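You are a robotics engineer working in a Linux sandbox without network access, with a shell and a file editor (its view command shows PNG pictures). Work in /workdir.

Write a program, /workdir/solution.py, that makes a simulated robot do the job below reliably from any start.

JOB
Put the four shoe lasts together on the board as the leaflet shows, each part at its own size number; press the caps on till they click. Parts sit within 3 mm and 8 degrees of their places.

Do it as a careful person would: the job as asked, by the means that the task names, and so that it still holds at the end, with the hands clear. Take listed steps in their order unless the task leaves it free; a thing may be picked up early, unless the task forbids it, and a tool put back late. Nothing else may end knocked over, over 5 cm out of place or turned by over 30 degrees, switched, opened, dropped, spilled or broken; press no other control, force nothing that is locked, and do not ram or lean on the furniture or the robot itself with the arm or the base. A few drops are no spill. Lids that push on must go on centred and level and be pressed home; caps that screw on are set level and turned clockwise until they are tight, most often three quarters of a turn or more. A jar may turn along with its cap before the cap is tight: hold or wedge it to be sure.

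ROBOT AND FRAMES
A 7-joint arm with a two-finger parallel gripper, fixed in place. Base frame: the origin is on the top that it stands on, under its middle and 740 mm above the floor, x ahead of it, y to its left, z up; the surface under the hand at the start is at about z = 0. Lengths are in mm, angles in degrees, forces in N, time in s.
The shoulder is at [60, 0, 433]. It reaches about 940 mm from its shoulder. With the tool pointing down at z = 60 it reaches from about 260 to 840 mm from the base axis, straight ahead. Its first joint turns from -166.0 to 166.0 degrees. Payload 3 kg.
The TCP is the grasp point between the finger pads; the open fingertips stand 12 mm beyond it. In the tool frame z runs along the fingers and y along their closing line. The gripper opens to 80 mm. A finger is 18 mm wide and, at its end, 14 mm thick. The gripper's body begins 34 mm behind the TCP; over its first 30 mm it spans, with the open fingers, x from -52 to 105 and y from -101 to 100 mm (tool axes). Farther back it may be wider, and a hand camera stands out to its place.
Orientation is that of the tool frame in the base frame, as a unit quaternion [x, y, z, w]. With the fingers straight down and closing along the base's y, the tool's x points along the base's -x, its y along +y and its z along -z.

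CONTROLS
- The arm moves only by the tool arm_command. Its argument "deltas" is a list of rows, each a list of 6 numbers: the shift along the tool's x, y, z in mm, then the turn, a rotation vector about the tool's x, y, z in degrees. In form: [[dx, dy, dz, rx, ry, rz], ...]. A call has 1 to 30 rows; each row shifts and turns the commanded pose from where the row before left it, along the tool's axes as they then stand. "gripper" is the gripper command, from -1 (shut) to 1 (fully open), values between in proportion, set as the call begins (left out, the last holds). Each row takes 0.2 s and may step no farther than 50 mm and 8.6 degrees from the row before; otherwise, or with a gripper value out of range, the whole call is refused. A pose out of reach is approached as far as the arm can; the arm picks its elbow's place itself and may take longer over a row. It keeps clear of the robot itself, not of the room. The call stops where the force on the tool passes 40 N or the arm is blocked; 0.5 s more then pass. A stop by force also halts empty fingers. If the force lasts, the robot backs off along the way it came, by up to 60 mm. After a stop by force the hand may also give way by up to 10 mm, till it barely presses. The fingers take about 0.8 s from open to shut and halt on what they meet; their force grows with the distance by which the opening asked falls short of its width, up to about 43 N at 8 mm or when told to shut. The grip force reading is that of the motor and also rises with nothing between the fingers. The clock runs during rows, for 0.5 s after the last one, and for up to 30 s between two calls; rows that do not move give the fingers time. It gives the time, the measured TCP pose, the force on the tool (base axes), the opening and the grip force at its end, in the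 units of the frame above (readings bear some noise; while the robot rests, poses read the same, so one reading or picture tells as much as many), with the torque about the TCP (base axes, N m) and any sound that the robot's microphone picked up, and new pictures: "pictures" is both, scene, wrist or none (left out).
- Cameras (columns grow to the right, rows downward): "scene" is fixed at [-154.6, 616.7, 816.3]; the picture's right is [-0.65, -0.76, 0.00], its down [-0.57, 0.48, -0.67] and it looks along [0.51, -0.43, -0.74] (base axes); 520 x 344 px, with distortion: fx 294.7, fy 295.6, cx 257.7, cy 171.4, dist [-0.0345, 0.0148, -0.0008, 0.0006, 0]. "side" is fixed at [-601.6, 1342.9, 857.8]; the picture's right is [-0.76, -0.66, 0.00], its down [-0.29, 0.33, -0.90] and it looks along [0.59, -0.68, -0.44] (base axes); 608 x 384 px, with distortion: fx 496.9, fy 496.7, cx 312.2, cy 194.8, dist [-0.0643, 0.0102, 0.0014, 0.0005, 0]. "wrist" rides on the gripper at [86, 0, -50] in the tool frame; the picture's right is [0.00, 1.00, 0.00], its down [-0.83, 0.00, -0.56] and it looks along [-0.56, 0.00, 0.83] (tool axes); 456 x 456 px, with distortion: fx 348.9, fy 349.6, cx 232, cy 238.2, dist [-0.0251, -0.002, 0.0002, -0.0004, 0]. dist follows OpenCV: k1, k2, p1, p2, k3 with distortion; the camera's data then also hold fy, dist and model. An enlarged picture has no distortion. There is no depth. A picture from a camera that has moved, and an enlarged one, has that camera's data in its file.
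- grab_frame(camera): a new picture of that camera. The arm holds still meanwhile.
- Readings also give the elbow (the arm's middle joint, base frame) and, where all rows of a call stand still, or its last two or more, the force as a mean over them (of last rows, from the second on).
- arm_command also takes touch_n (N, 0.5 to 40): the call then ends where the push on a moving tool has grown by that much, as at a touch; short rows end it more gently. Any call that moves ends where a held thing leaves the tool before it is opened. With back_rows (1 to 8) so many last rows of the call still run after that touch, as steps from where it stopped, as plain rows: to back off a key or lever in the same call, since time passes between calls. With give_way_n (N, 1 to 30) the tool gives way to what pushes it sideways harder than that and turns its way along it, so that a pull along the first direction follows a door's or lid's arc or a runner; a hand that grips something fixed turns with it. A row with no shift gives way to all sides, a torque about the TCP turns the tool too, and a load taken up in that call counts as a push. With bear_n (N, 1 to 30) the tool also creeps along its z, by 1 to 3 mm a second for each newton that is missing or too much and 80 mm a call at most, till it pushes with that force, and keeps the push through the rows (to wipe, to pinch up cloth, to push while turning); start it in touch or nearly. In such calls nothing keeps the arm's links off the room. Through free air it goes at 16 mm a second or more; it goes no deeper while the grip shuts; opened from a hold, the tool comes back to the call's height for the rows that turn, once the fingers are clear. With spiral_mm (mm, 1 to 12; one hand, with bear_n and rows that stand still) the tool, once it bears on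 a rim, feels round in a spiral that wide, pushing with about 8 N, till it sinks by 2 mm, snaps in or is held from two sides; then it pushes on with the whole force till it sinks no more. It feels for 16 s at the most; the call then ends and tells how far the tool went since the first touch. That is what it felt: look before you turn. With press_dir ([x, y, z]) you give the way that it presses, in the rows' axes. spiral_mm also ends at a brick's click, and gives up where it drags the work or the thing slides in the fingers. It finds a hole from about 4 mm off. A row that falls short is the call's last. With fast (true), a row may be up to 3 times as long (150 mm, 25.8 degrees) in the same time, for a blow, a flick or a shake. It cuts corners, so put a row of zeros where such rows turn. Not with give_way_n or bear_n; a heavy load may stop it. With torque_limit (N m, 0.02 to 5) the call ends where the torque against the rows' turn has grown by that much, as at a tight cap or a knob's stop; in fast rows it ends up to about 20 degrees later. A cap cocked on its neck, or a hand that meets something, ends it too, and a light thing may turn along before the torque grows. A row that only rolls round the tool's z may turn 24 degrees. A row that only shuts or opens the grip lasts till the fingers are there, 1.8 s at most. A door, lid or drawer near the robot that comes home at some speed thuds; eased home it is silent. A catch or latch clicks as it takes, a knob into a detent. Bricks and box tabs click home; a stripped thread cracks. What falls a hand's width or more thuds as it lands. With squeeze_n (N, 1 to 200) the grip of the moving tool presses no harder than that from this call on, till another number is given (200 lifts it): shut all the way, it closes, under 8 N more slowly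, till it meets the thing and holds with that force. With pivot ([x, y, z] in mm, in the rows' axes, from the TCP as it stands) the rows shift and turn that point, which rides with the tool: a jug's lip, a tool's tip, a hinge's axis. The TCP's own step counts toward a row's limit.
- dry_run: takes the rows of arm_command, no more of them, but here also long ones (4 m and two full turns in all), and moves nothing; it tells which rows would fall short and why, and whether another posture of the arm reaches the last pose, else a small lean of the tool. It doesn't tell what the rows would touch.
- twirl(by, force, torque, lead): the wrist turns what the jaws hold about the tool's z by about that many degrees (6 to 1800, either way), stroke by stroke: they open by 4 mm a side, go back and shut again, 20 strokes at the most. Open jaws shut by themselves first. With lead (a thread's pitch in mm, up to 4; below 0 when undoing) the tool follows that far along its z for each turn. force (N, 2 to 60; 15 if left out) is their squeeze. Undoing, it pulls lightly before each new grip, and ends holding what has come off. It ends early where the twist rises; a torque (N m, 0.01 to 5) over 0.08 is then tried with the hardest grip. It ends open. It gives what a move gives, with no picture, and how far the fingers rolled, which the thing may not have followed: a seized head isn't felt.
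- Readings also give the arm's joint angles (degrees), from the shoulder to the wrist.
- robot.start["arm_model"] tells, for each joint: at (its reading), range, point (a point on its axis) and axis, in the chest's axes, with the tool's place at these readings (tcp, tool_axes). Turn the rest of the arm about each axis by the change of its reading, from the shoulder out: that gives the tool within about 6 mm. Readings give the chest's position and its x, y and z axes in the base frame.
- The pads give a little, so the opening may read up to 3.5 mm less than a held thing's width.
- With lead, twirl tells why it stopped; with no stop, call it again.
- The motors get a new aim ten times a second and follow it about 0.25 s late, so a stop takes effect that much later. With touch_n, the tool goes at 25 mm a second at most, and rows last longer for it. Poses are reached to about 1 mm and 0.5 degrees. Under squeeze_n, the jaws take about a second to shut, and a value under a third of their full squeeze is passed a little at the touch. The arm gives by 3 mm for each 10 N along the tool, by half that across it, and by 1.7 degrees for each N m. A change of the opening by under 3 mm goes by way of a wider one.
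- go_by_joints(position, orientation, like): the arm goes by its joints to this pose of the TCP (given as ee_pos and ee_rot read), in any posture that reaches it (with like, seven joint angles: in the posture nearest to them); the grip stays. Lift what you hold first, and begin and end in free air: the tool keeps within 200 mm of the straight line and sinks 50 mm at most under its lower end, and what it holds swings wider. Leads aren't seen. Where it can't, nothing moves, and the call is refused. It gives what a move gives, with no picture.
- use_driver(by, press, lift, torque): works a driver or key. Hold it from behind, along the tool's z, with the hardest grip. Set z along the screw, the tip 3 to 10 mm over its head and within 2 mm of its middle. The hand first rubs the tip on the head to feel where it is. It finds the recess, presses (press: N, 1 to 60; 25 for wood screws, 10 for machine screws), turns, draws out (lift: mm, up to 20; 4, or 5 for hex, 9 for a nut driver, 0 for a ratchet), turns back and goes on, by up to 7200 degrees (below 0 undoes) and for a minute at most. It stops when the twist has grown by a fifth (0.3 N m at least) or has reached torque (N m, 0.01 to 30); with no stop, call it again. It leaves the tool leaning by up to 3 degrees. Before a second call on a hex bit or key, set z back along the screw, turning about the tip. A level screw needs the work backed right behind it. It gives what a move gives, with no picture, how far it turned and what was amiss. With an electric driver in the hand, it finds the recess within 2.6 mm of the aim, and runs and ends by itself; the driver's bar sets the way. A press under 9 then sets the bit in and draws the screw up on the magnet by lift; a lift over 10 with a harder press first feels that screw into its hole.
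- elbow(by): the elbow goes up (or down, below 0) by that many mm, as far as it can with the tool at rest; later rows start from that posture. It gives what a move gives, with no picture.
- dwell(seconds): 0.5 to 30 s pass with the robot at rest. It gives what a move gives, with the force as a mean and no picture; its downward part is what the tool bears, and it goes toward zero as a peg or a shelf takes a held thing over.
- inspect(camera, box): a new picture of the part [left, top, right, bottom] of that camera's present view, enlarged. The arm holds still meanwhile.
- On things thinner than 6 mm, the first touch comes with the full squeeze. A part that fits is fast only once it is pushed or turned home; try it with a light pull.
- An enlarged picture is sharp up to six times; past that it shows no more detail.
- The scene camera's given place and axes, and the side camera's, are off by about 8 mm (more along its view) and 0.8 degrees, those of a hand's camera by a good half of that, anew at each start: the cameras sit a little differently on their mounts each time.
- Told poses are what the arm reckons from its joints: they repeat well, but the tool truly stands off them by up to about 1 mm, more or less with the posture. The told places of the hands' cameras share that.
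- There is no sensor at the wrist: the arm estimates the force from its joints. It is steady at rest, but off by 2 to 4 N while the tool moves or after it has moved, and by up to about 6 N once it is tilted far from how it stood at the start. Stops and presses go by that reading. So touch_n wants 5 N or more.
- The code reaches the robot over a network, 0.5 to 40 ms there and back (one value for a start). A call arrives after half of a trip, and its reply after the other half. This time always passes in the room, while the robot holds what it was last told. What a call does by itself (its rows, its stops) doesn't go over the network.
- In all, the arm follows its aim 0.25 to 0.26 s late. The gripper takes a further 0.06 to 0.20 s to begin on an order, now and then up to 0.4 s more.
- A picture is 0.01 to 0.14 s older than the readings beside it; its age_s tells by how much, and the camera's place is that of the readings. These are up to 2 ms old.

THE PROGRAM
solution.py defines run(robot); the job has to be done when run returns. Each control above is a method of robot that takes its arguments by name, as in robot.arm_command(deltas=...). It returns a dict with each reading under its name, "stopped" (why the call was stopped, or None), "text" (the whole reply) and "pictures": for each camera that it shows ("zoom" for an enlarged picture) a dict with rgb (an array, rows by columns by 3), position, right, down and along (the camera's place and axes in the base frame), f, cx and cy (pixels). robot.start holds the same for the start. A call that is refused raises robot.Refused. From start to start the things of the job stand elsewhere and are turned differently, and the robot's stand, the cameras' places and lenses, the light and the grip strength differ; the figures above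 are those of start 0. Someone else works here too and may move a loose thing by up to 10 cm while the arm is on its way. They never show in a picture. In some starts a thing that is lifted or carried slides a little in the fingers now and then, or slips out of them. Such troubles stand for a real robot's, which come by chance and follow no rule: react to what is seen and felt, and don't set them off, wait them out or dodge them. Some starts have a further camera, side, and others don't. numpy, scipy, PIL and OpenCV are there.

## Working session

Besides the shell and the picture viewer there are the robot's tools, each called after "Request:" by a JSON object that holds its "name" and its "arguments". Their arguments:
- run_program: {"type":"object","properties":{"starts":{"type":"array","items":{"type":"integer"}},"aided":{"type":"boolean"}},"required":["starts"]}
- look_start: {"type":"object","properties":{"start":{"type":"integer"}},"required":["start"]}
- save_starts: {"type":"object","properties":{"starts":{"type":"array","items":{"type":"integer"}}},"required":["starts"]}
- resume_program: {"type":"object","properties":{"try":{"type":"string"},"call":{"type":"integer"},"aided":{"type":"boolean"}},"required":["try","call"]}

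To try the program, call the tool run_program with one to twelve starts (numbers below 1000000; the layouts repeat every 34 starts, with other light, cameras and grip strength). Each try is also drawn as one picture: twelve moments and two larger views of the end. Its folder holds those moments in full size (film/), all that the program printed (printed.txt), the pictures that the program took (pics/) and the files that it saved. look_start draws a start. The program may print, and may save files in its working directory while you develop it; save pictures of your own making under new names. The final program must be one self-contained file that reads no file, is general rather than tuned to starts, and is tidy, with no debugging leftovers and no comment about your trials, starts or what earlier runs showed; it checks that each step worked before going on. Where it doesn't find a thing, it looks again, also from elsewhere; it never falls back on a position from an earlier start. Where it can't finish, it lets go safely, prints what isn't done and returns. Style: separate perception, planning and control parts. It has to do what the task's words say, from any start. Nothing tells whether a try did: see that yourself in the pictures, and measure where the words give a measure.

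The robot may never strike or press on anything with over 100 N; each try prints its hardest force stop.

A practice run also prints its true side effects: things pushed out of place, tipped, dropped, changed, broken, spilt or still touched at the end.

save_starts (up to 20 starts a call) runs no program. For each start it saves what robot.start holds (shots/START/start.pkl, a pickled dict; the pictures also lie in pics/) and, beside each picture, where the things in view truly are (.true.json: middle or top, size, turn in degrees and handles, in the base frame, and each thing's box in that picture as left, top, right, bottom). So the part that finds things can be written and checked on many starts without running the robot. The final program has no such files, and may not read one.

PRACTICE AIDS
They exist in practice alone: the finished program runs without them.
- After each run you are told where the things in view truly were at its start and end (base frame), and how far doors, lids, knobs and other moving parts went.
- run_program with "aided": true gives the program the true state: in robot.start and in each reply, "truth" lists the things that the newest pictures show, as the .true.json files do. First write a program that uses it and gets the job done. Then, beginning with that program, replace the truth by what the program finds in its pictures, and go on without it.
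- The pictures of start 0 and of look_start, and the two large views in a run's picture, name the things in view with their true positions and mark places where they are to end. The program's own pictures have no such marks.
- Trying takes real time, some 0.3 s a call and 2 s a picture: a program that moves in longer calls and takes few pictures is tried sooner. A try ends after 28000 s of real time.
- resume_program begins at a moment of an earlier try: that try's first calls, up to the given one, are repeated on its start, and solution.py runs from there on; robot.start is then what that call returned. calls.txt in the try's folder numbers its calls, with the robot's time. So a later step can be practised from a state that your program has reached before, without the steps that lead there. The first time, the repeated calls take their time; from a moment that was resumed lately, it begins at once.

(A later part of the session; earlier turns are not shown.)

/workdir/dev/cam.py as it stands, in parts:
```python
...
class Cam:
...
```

View /workdir/pics/a.png

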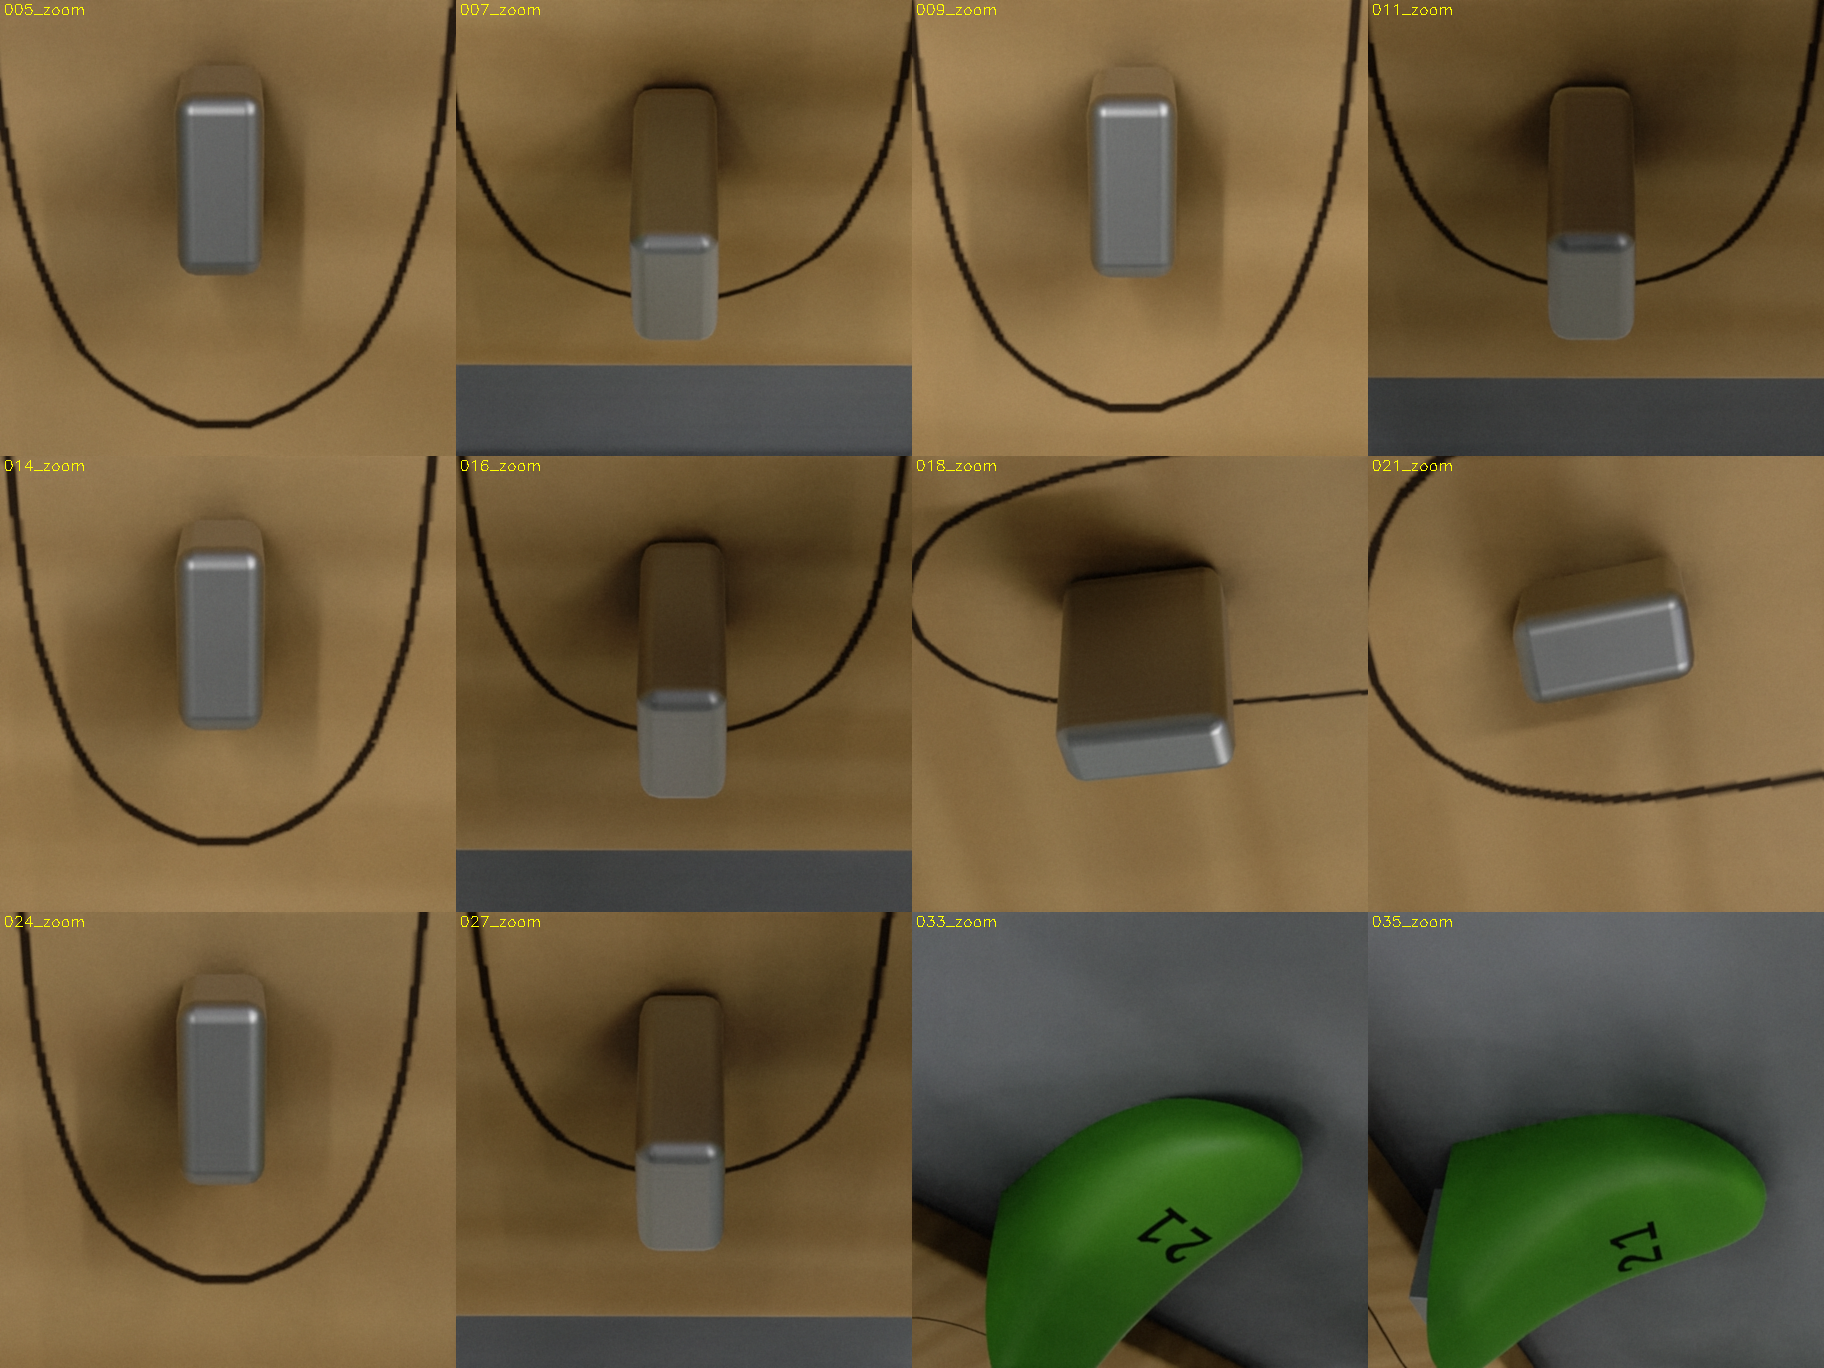

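View /workdir/pics/b.png

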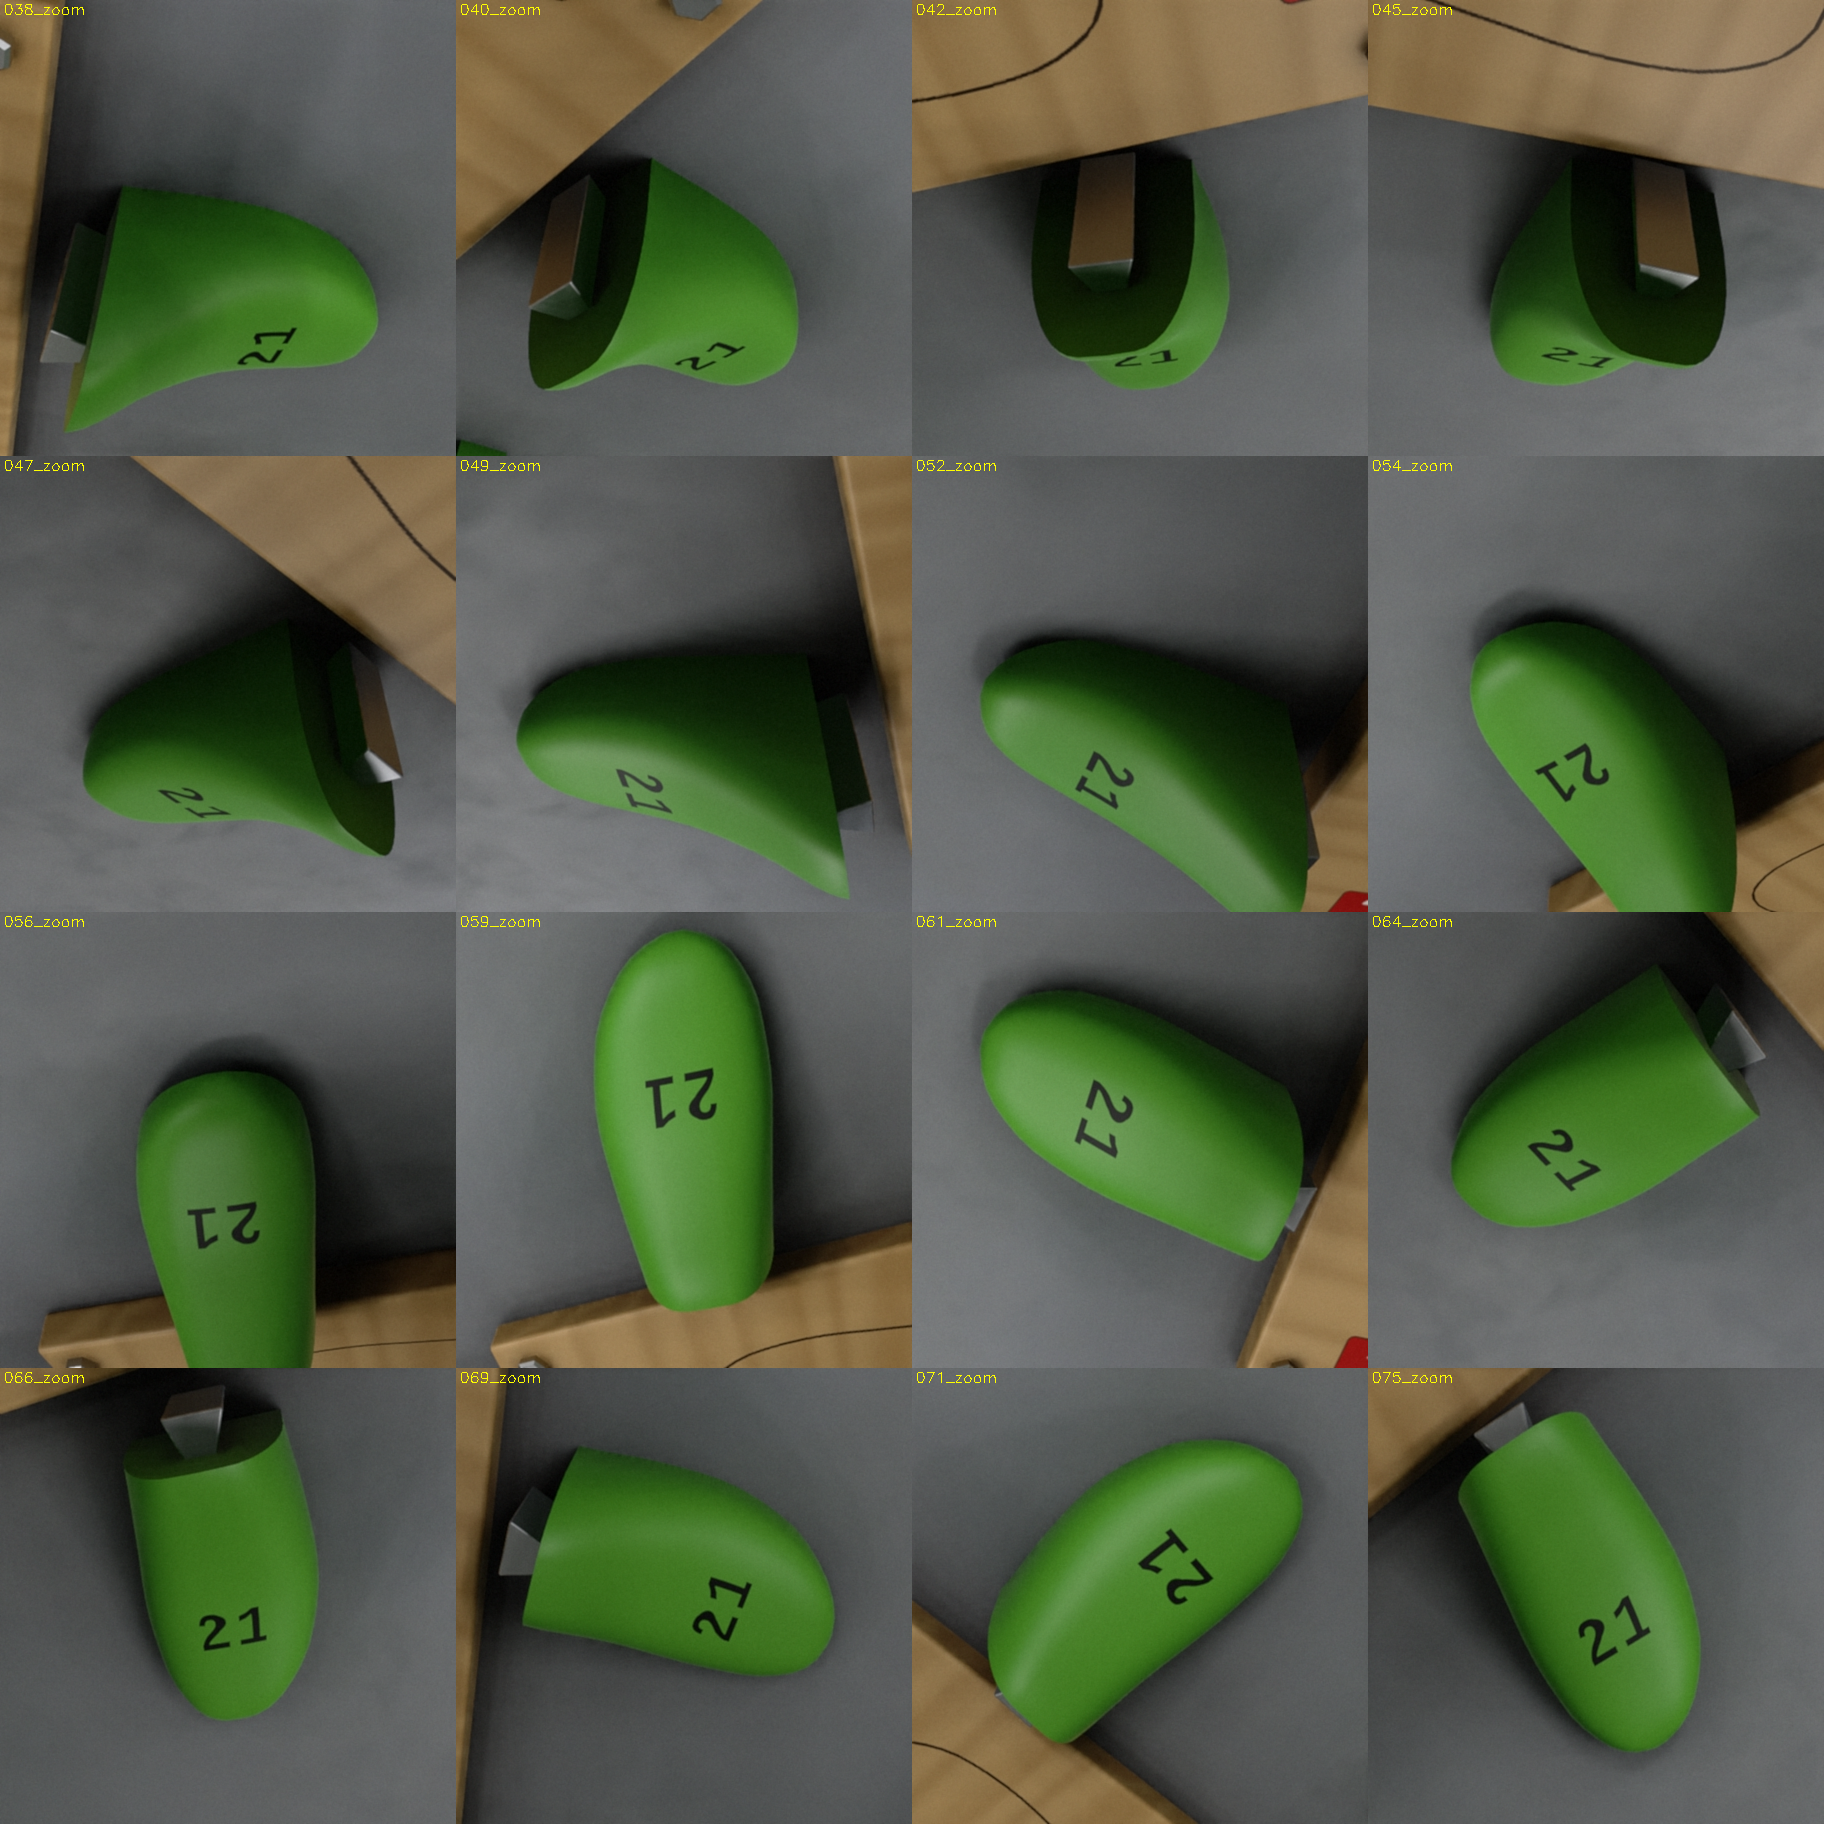

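View /workdir/pics/c.png

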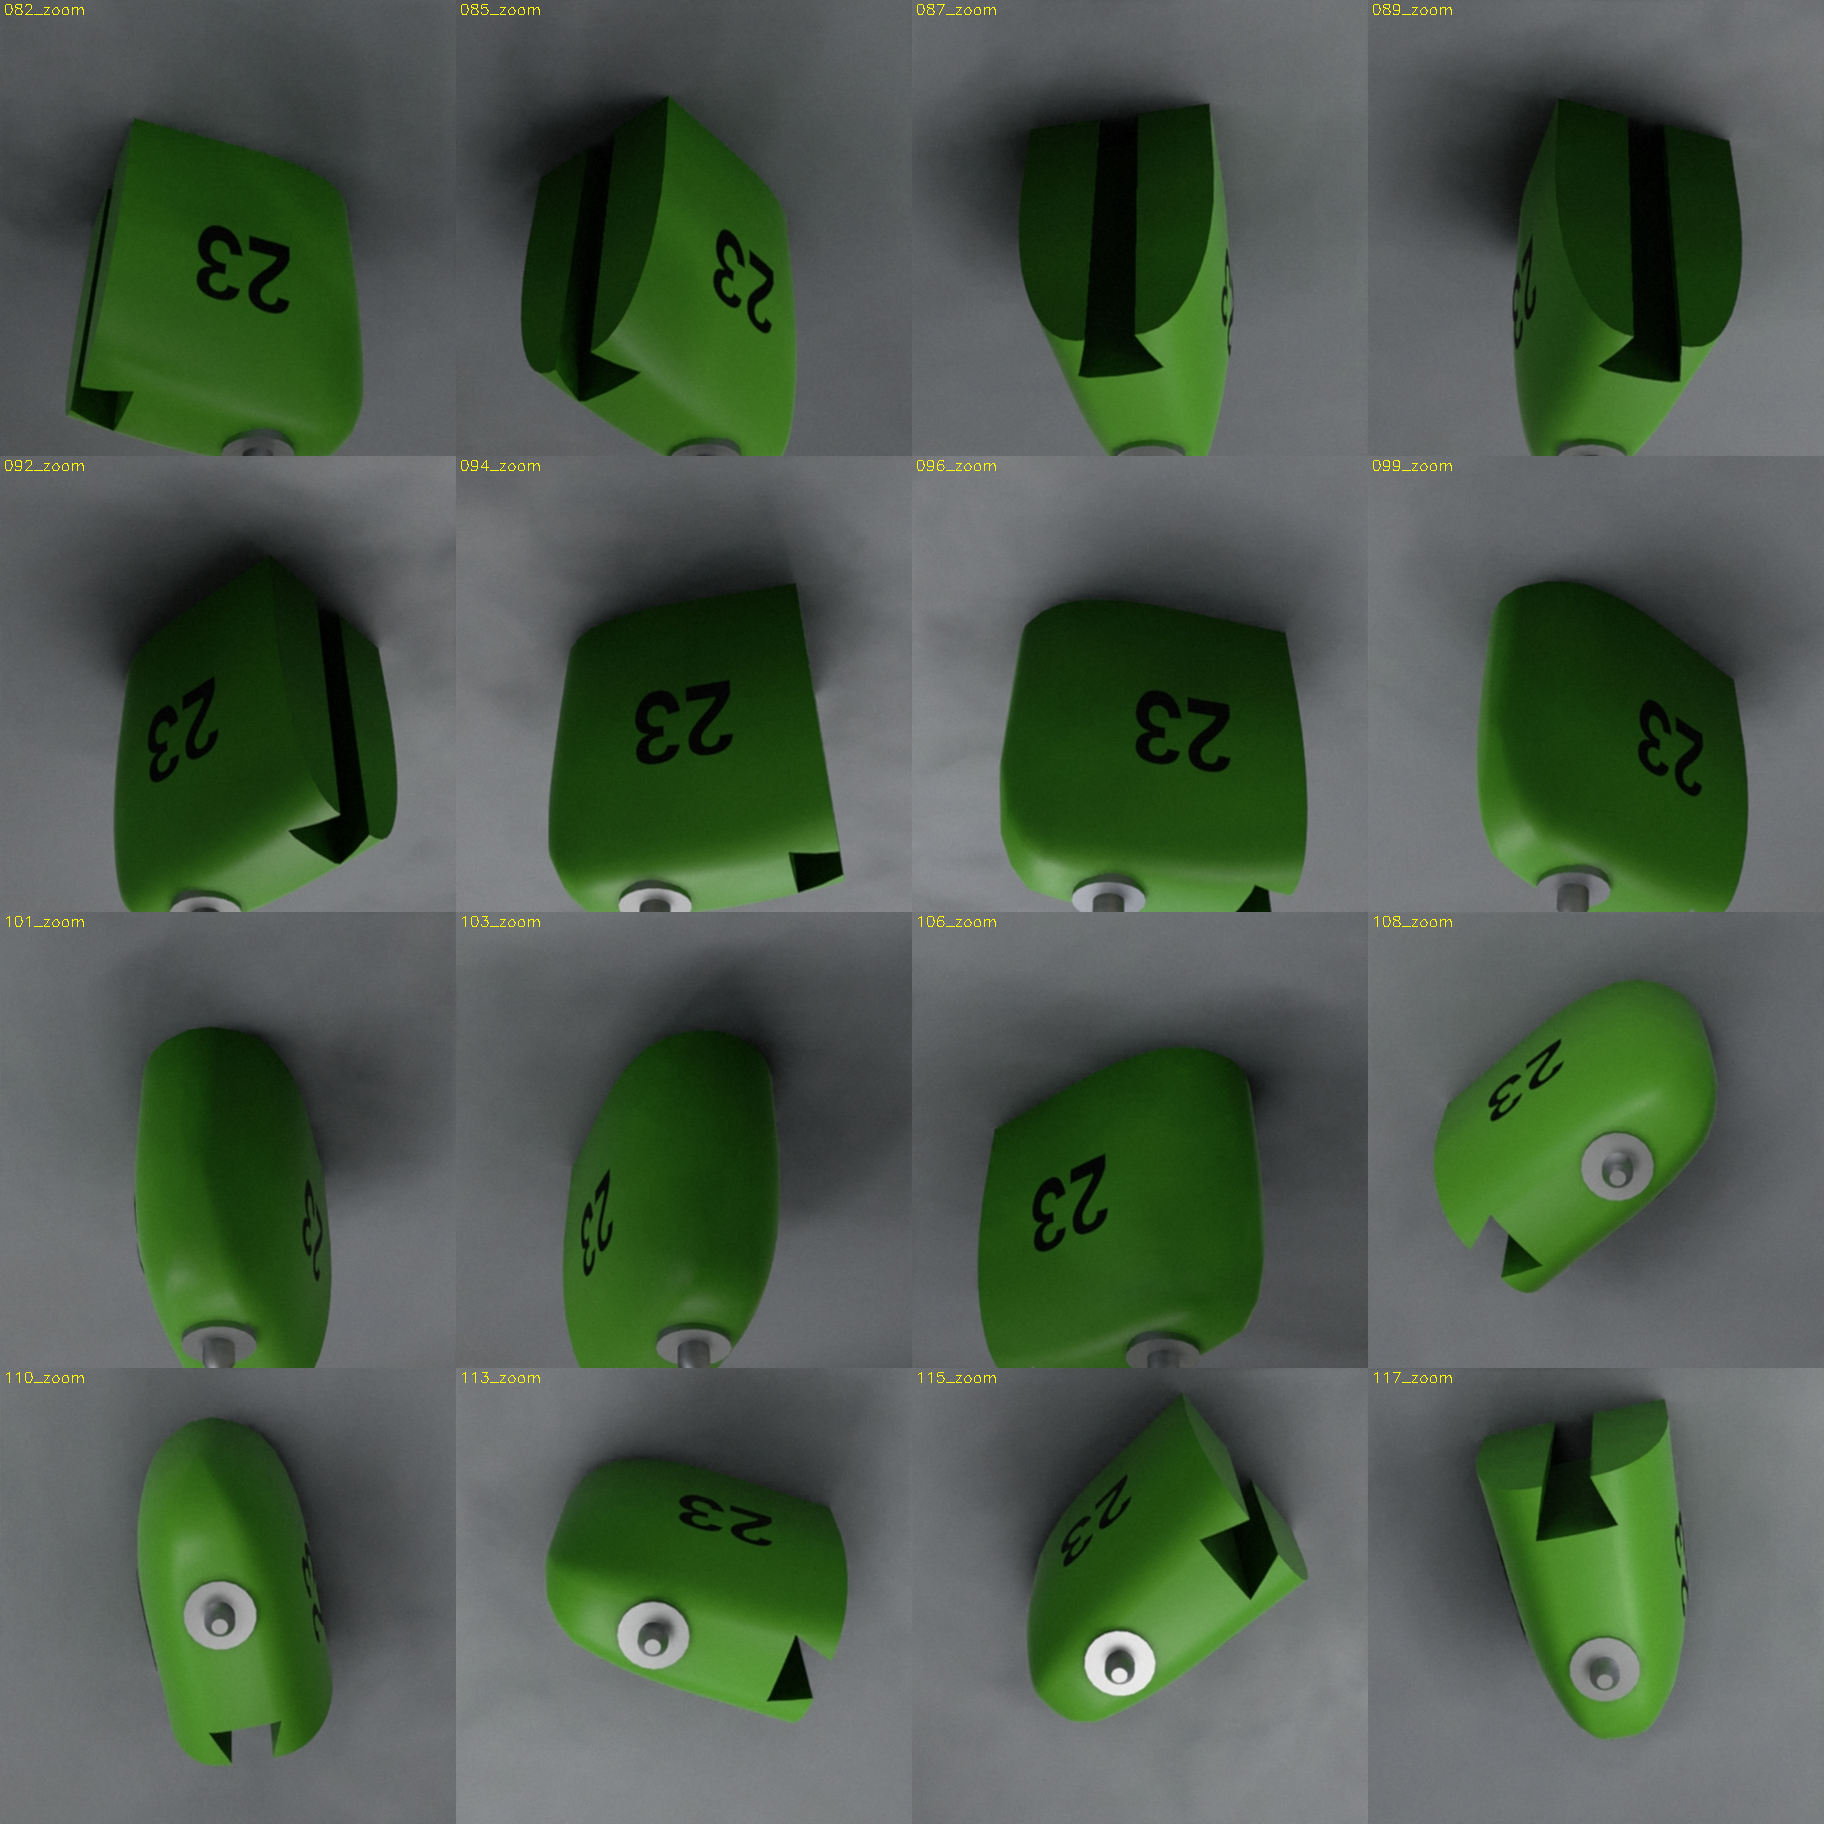

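View /workdir/pics/d.png

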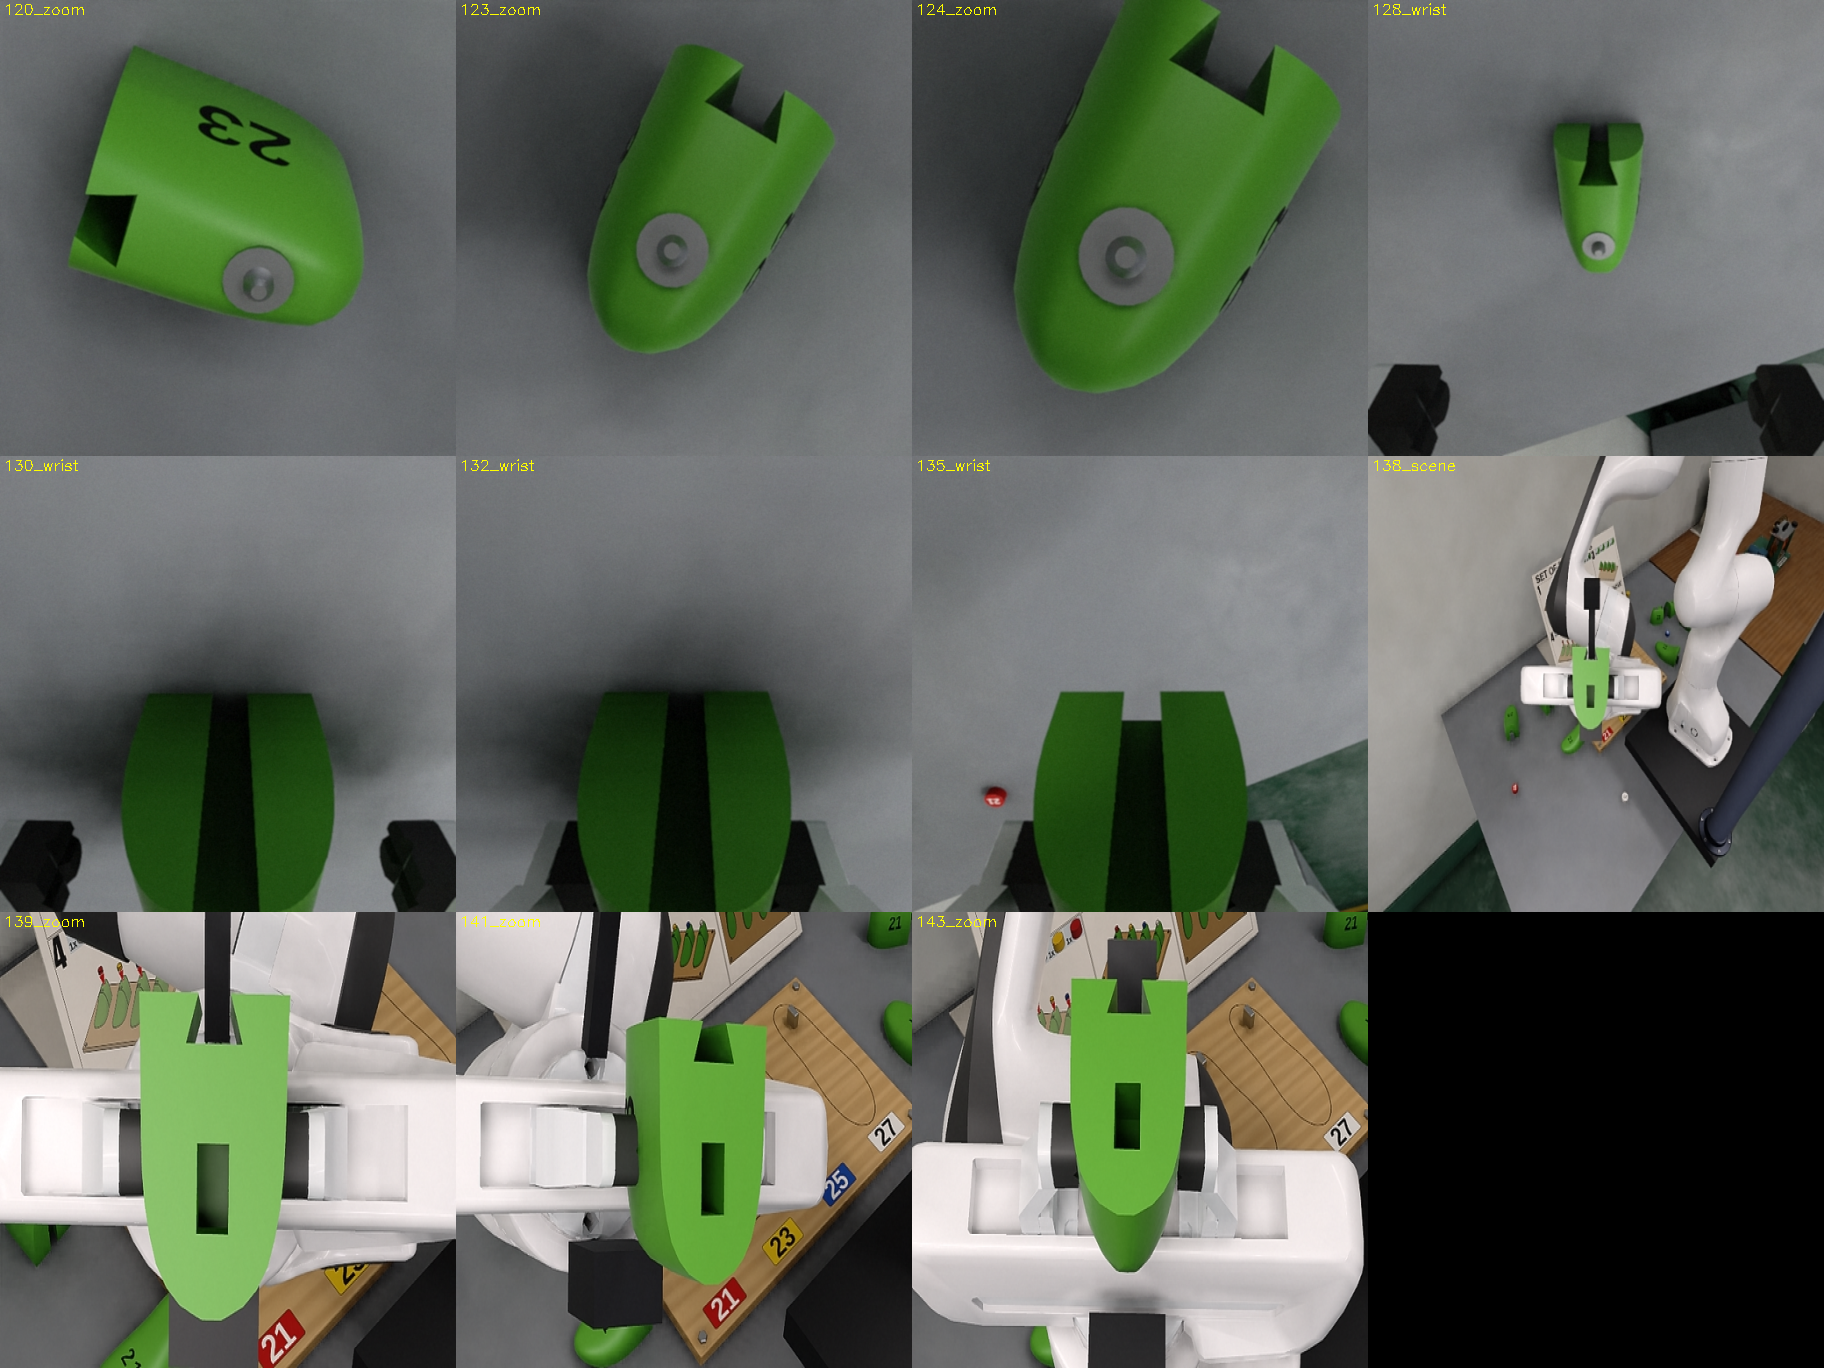

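```bash
cd /workdir; cat > dev/t4.py <<'E'
import sys; sys.path.insert(0,'dev')
from cam import *
L=pickle.load(open('runs/006_start0/ex3.pkl','rb'))[:-4]
# mount from mean
Rm=Rot.from_matrix([l['R'].T@Cam(l['pic']).A0 for l in L]).mean().as_matrix(); print(np.round(Rm,5))
tm=np.mean([(Cam(l['pic']).A0@Rm.T).T@(Cam(l['pic']).c0-l['p']) for l in L],0); print(tm)
for l in L[:30]:
    c=Cam(l['pic']); R=c.A0@Rm.T; p=c.c0-R@tm
    print(l['tag'],'cam-ee',np.round(p-l['p'],2),np.round(np.degrees(Rot.from_matrix(R@l['R'].T).as_rotvec()),2),' cam-cmd',np.round(p-l['cp'],2),np.round(np.degrees(Rot.from_matrix(R@l['cR'].T).as_rotvec()),2))
E
python3 dev/t4.py; python3 -c "
import cv2
a=cv2.imread('runs/006_start0/pics/139_zoom.png');b=cv2.imread('runs/006_start0/pics/138_scene.png');print(a.shape)
import numpy as np
cv2.imwrite('pics/a.png',np.vstack([cv2.resize(a,None,fx=2,fy=2,interpolation=cv2.INTER_CUBIC),cv2.resize(b,None,fx=2,fy=2,interpolation=cv2.INTER_CUBIC)]))"
```

```text
[[-6.1000e-04 -8.2660e-01 -5.6279e-01]
 [ 1.0000e+00 -4.1000e-04 -4.8000e-04]
 [ 1.7000e-04 -5.6279e-01  8.2660e-01]]
[ 86.16287321  -0.10362453 -51.40817989]
pegz cam-ee [ 0.81 -0.17  0.17] [ 0.03 -0.05  0.02]  cam-cmd [ 0.6   0.13 -0.07] [ 0.03 -0.05  0.13]
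pegz cam-ee [ 0.53 -0.    0.1 ] [ 0.06 -0.07  0.05]  cam-cmd [ 0.68 -0.4  -0.38] [ 0.06 -0.07  0.16]
pegz cam-ee [ 0.71 -0.18  0.08] [ 0.02 -0.06  0.02]  cam-cmd [ 0.8  -0.28 -0.67] [ 0.02 -0.06  0.13]
pegz cam-ee [ 0.63 -0.08  0.11] [ 0.04 -0.08  0.01]  cam-cmd [ 0.69 -0.78 -0.77] [ 0.04 -0.08  0.12]
pegz cam-ee [ 0.62 -0.11  0.29] [ 0.05 -0.06 -0.02]  cam-cmd [ 0.41 -0.21 -0.16] [ 0.05 -0.06  0.1 ]
pegz cam-ee [ 0.52 -0.45 -0.01] [ 0.06 -0.07  0.01]  cam-cmd [ 0.38 -0.55 -1.09] [ 0.06 -0.07  0.13]
pegz cam-ee [ 0.39 -0.47 -0.03] [-0.02 -0.04  0.07]  cam-cmd [ 0.1  -0.89 -1.01] [-0.02 -0.04 -0.07]
pegz cam-ee [ 0.53 -0.07 -0.13] [-0.02 -0.05  0.05]  cam-cmd [ 0.25 -0.52 -0.37] [-0.02 -0.05 -0.09]
pegz cam-ee [ 0.63 -0.17  0.33] [ 0.08 -0.07 -0.06]  cam-cmd [ 0.71  0.13 -0.71] [-0.03  0.04  0.17]
pegz cam-ee [0.73 0.1  0.24] [ 0.08 -0.08  0.04]  cam-cmd [-0.21  0.4  -0.94] [-0.04  0.03  0.16]
fore cam-ee [ 0.84 -0.21 -0.02] [0.04 0.01 0.08]  cam-cmd [ 0.01 -0.49 -0.85] [ 0.09  0.12 -0.08]
fore cam-ee [ 0.6   0.02 -0.07] [ 0.08 -0.09 -0.01]  cam-cmd [-0.22 -0.03 -0.59] [0.22 0.12 0.12]
fore cam-ee [ 0.59 -0.21  0.21] [-0.03 -0.04  0.04]  cam-cmd [ 0.11  0.19 -0.62] [ 0.19  0.1  -0.29]
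fore cam-ee [ 0.31 -0.42  0.15] [-0.04 -0.12 -0.  ]  cam-cmd [-0.51  0.05 -0.48] [ 0.13  0.07 -0.06]
fore cam-ee [ 0.57 -0.1   0.14] [-0.01 -0.07  0.05]  cam-cmd [-0.38  0.28 -0.58] [ 0.15 -0.09  0.04]
fore cam-ee [ 0.28 -0.28  0.09] [-0.01 -0.06  0.09]  cam-cmd [-0.22  0.04 -0.54] [-0.15 -0.24  0.06]
fore cam-ee [ 0.79 -0.5   0.07] [ 0.01 -0.01  0.03]  cam-cmd [-0.58 -0.12 -0.66] [ 0.18 -0.2  -0.13]
fore cam-ee [ 0.69 -0.29  0.01] [ 0.06 -0.11  0.04]  cam-cmd [-0.69 -0.24 -0.81] [-0.17 -0.07  0.06]
fore cam-ee [ 0.51 -0.28 -0.26] [ 0.09 -0.04 -0.1 ]  cam-cmd [ 0.2  -0.08 -0.69] [ 0.1  -0.15  0.15]
fore cam-ee [ 0.85 -0.54 -0.17] [ 0.1  -0.08 -0.04]  cam-cmd [-0.53 -0.01 -1.4 ] [-0.11 -0.16  0.01]
fore cam-ee [ 0.63 -0.1  -0.24] [ 0.02 -0.16 -0.04]  cam-cmd [ 0.29  0.12 -0.77] [-0.   -0.32 -0.14]
fore cam-ee [ 0.83 -0.2  -0.04] [ 0.11 -0.1   0.11]  cam-cmd [-0.09  0.14 -0.82] [-0.   -0.33 -0.15]
fore cam-ee [ 1.12 -0.22 -0.16] [ 0.07 -0.13  0.04]  cam-cmd [ 0.39  0.32 -1.34] [-0.07  0.08 -0.06]
fore cam-ee [ 0.72 -0.41 -0.4 ] [ 0.04 -0.15 -0.01]  cam-cmd [-0.58  0.19 -1.08] [-0.13  0.05  0.2 ]
fore cam-ee [ 0.44 -0.18 -0.01] [ 0.08 -0.05  0.03]  cam-cmd [-0.53 -0.31 -0.29] [-0.08 -0.03  0.09]
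fore cam-ee [ 0.25 -0.23  0.19] [ 0.05 -0.07 -0.02]  cam-cmd [-0.32  0.33 -0.99] [-0.06 -0.08 -0.01]
fore cam-ee [ 0.64  0.08 -0.07] [-0.01 -0.09 -0.05]  cam-cmd [-0.16  0.17 -0.55] [ 0.1  -0.13 -0.1 ]
fore cam-ee [ 0.25 -0.13  0.02] [-0.07 -0.   -0.03]  cam-cmd [-0.5   0.15 -0.96] [-0.09  0.03  0.08]
heel cam-ee [0.64 0.09 0.24] [ 0.08 -0.08 -0.03]  cam-cmd [-0.32  0.87 -0.69] [-0.03  0.04 -0.01]
heel cam-ee [ 0.54 -0.08  0.12] [ 0.08 -0.06  0.05]  cam-cmd [-0.28  0.93 -1.21] [ 0.08 -0.06  0.18]
(347, 520, 3)
```

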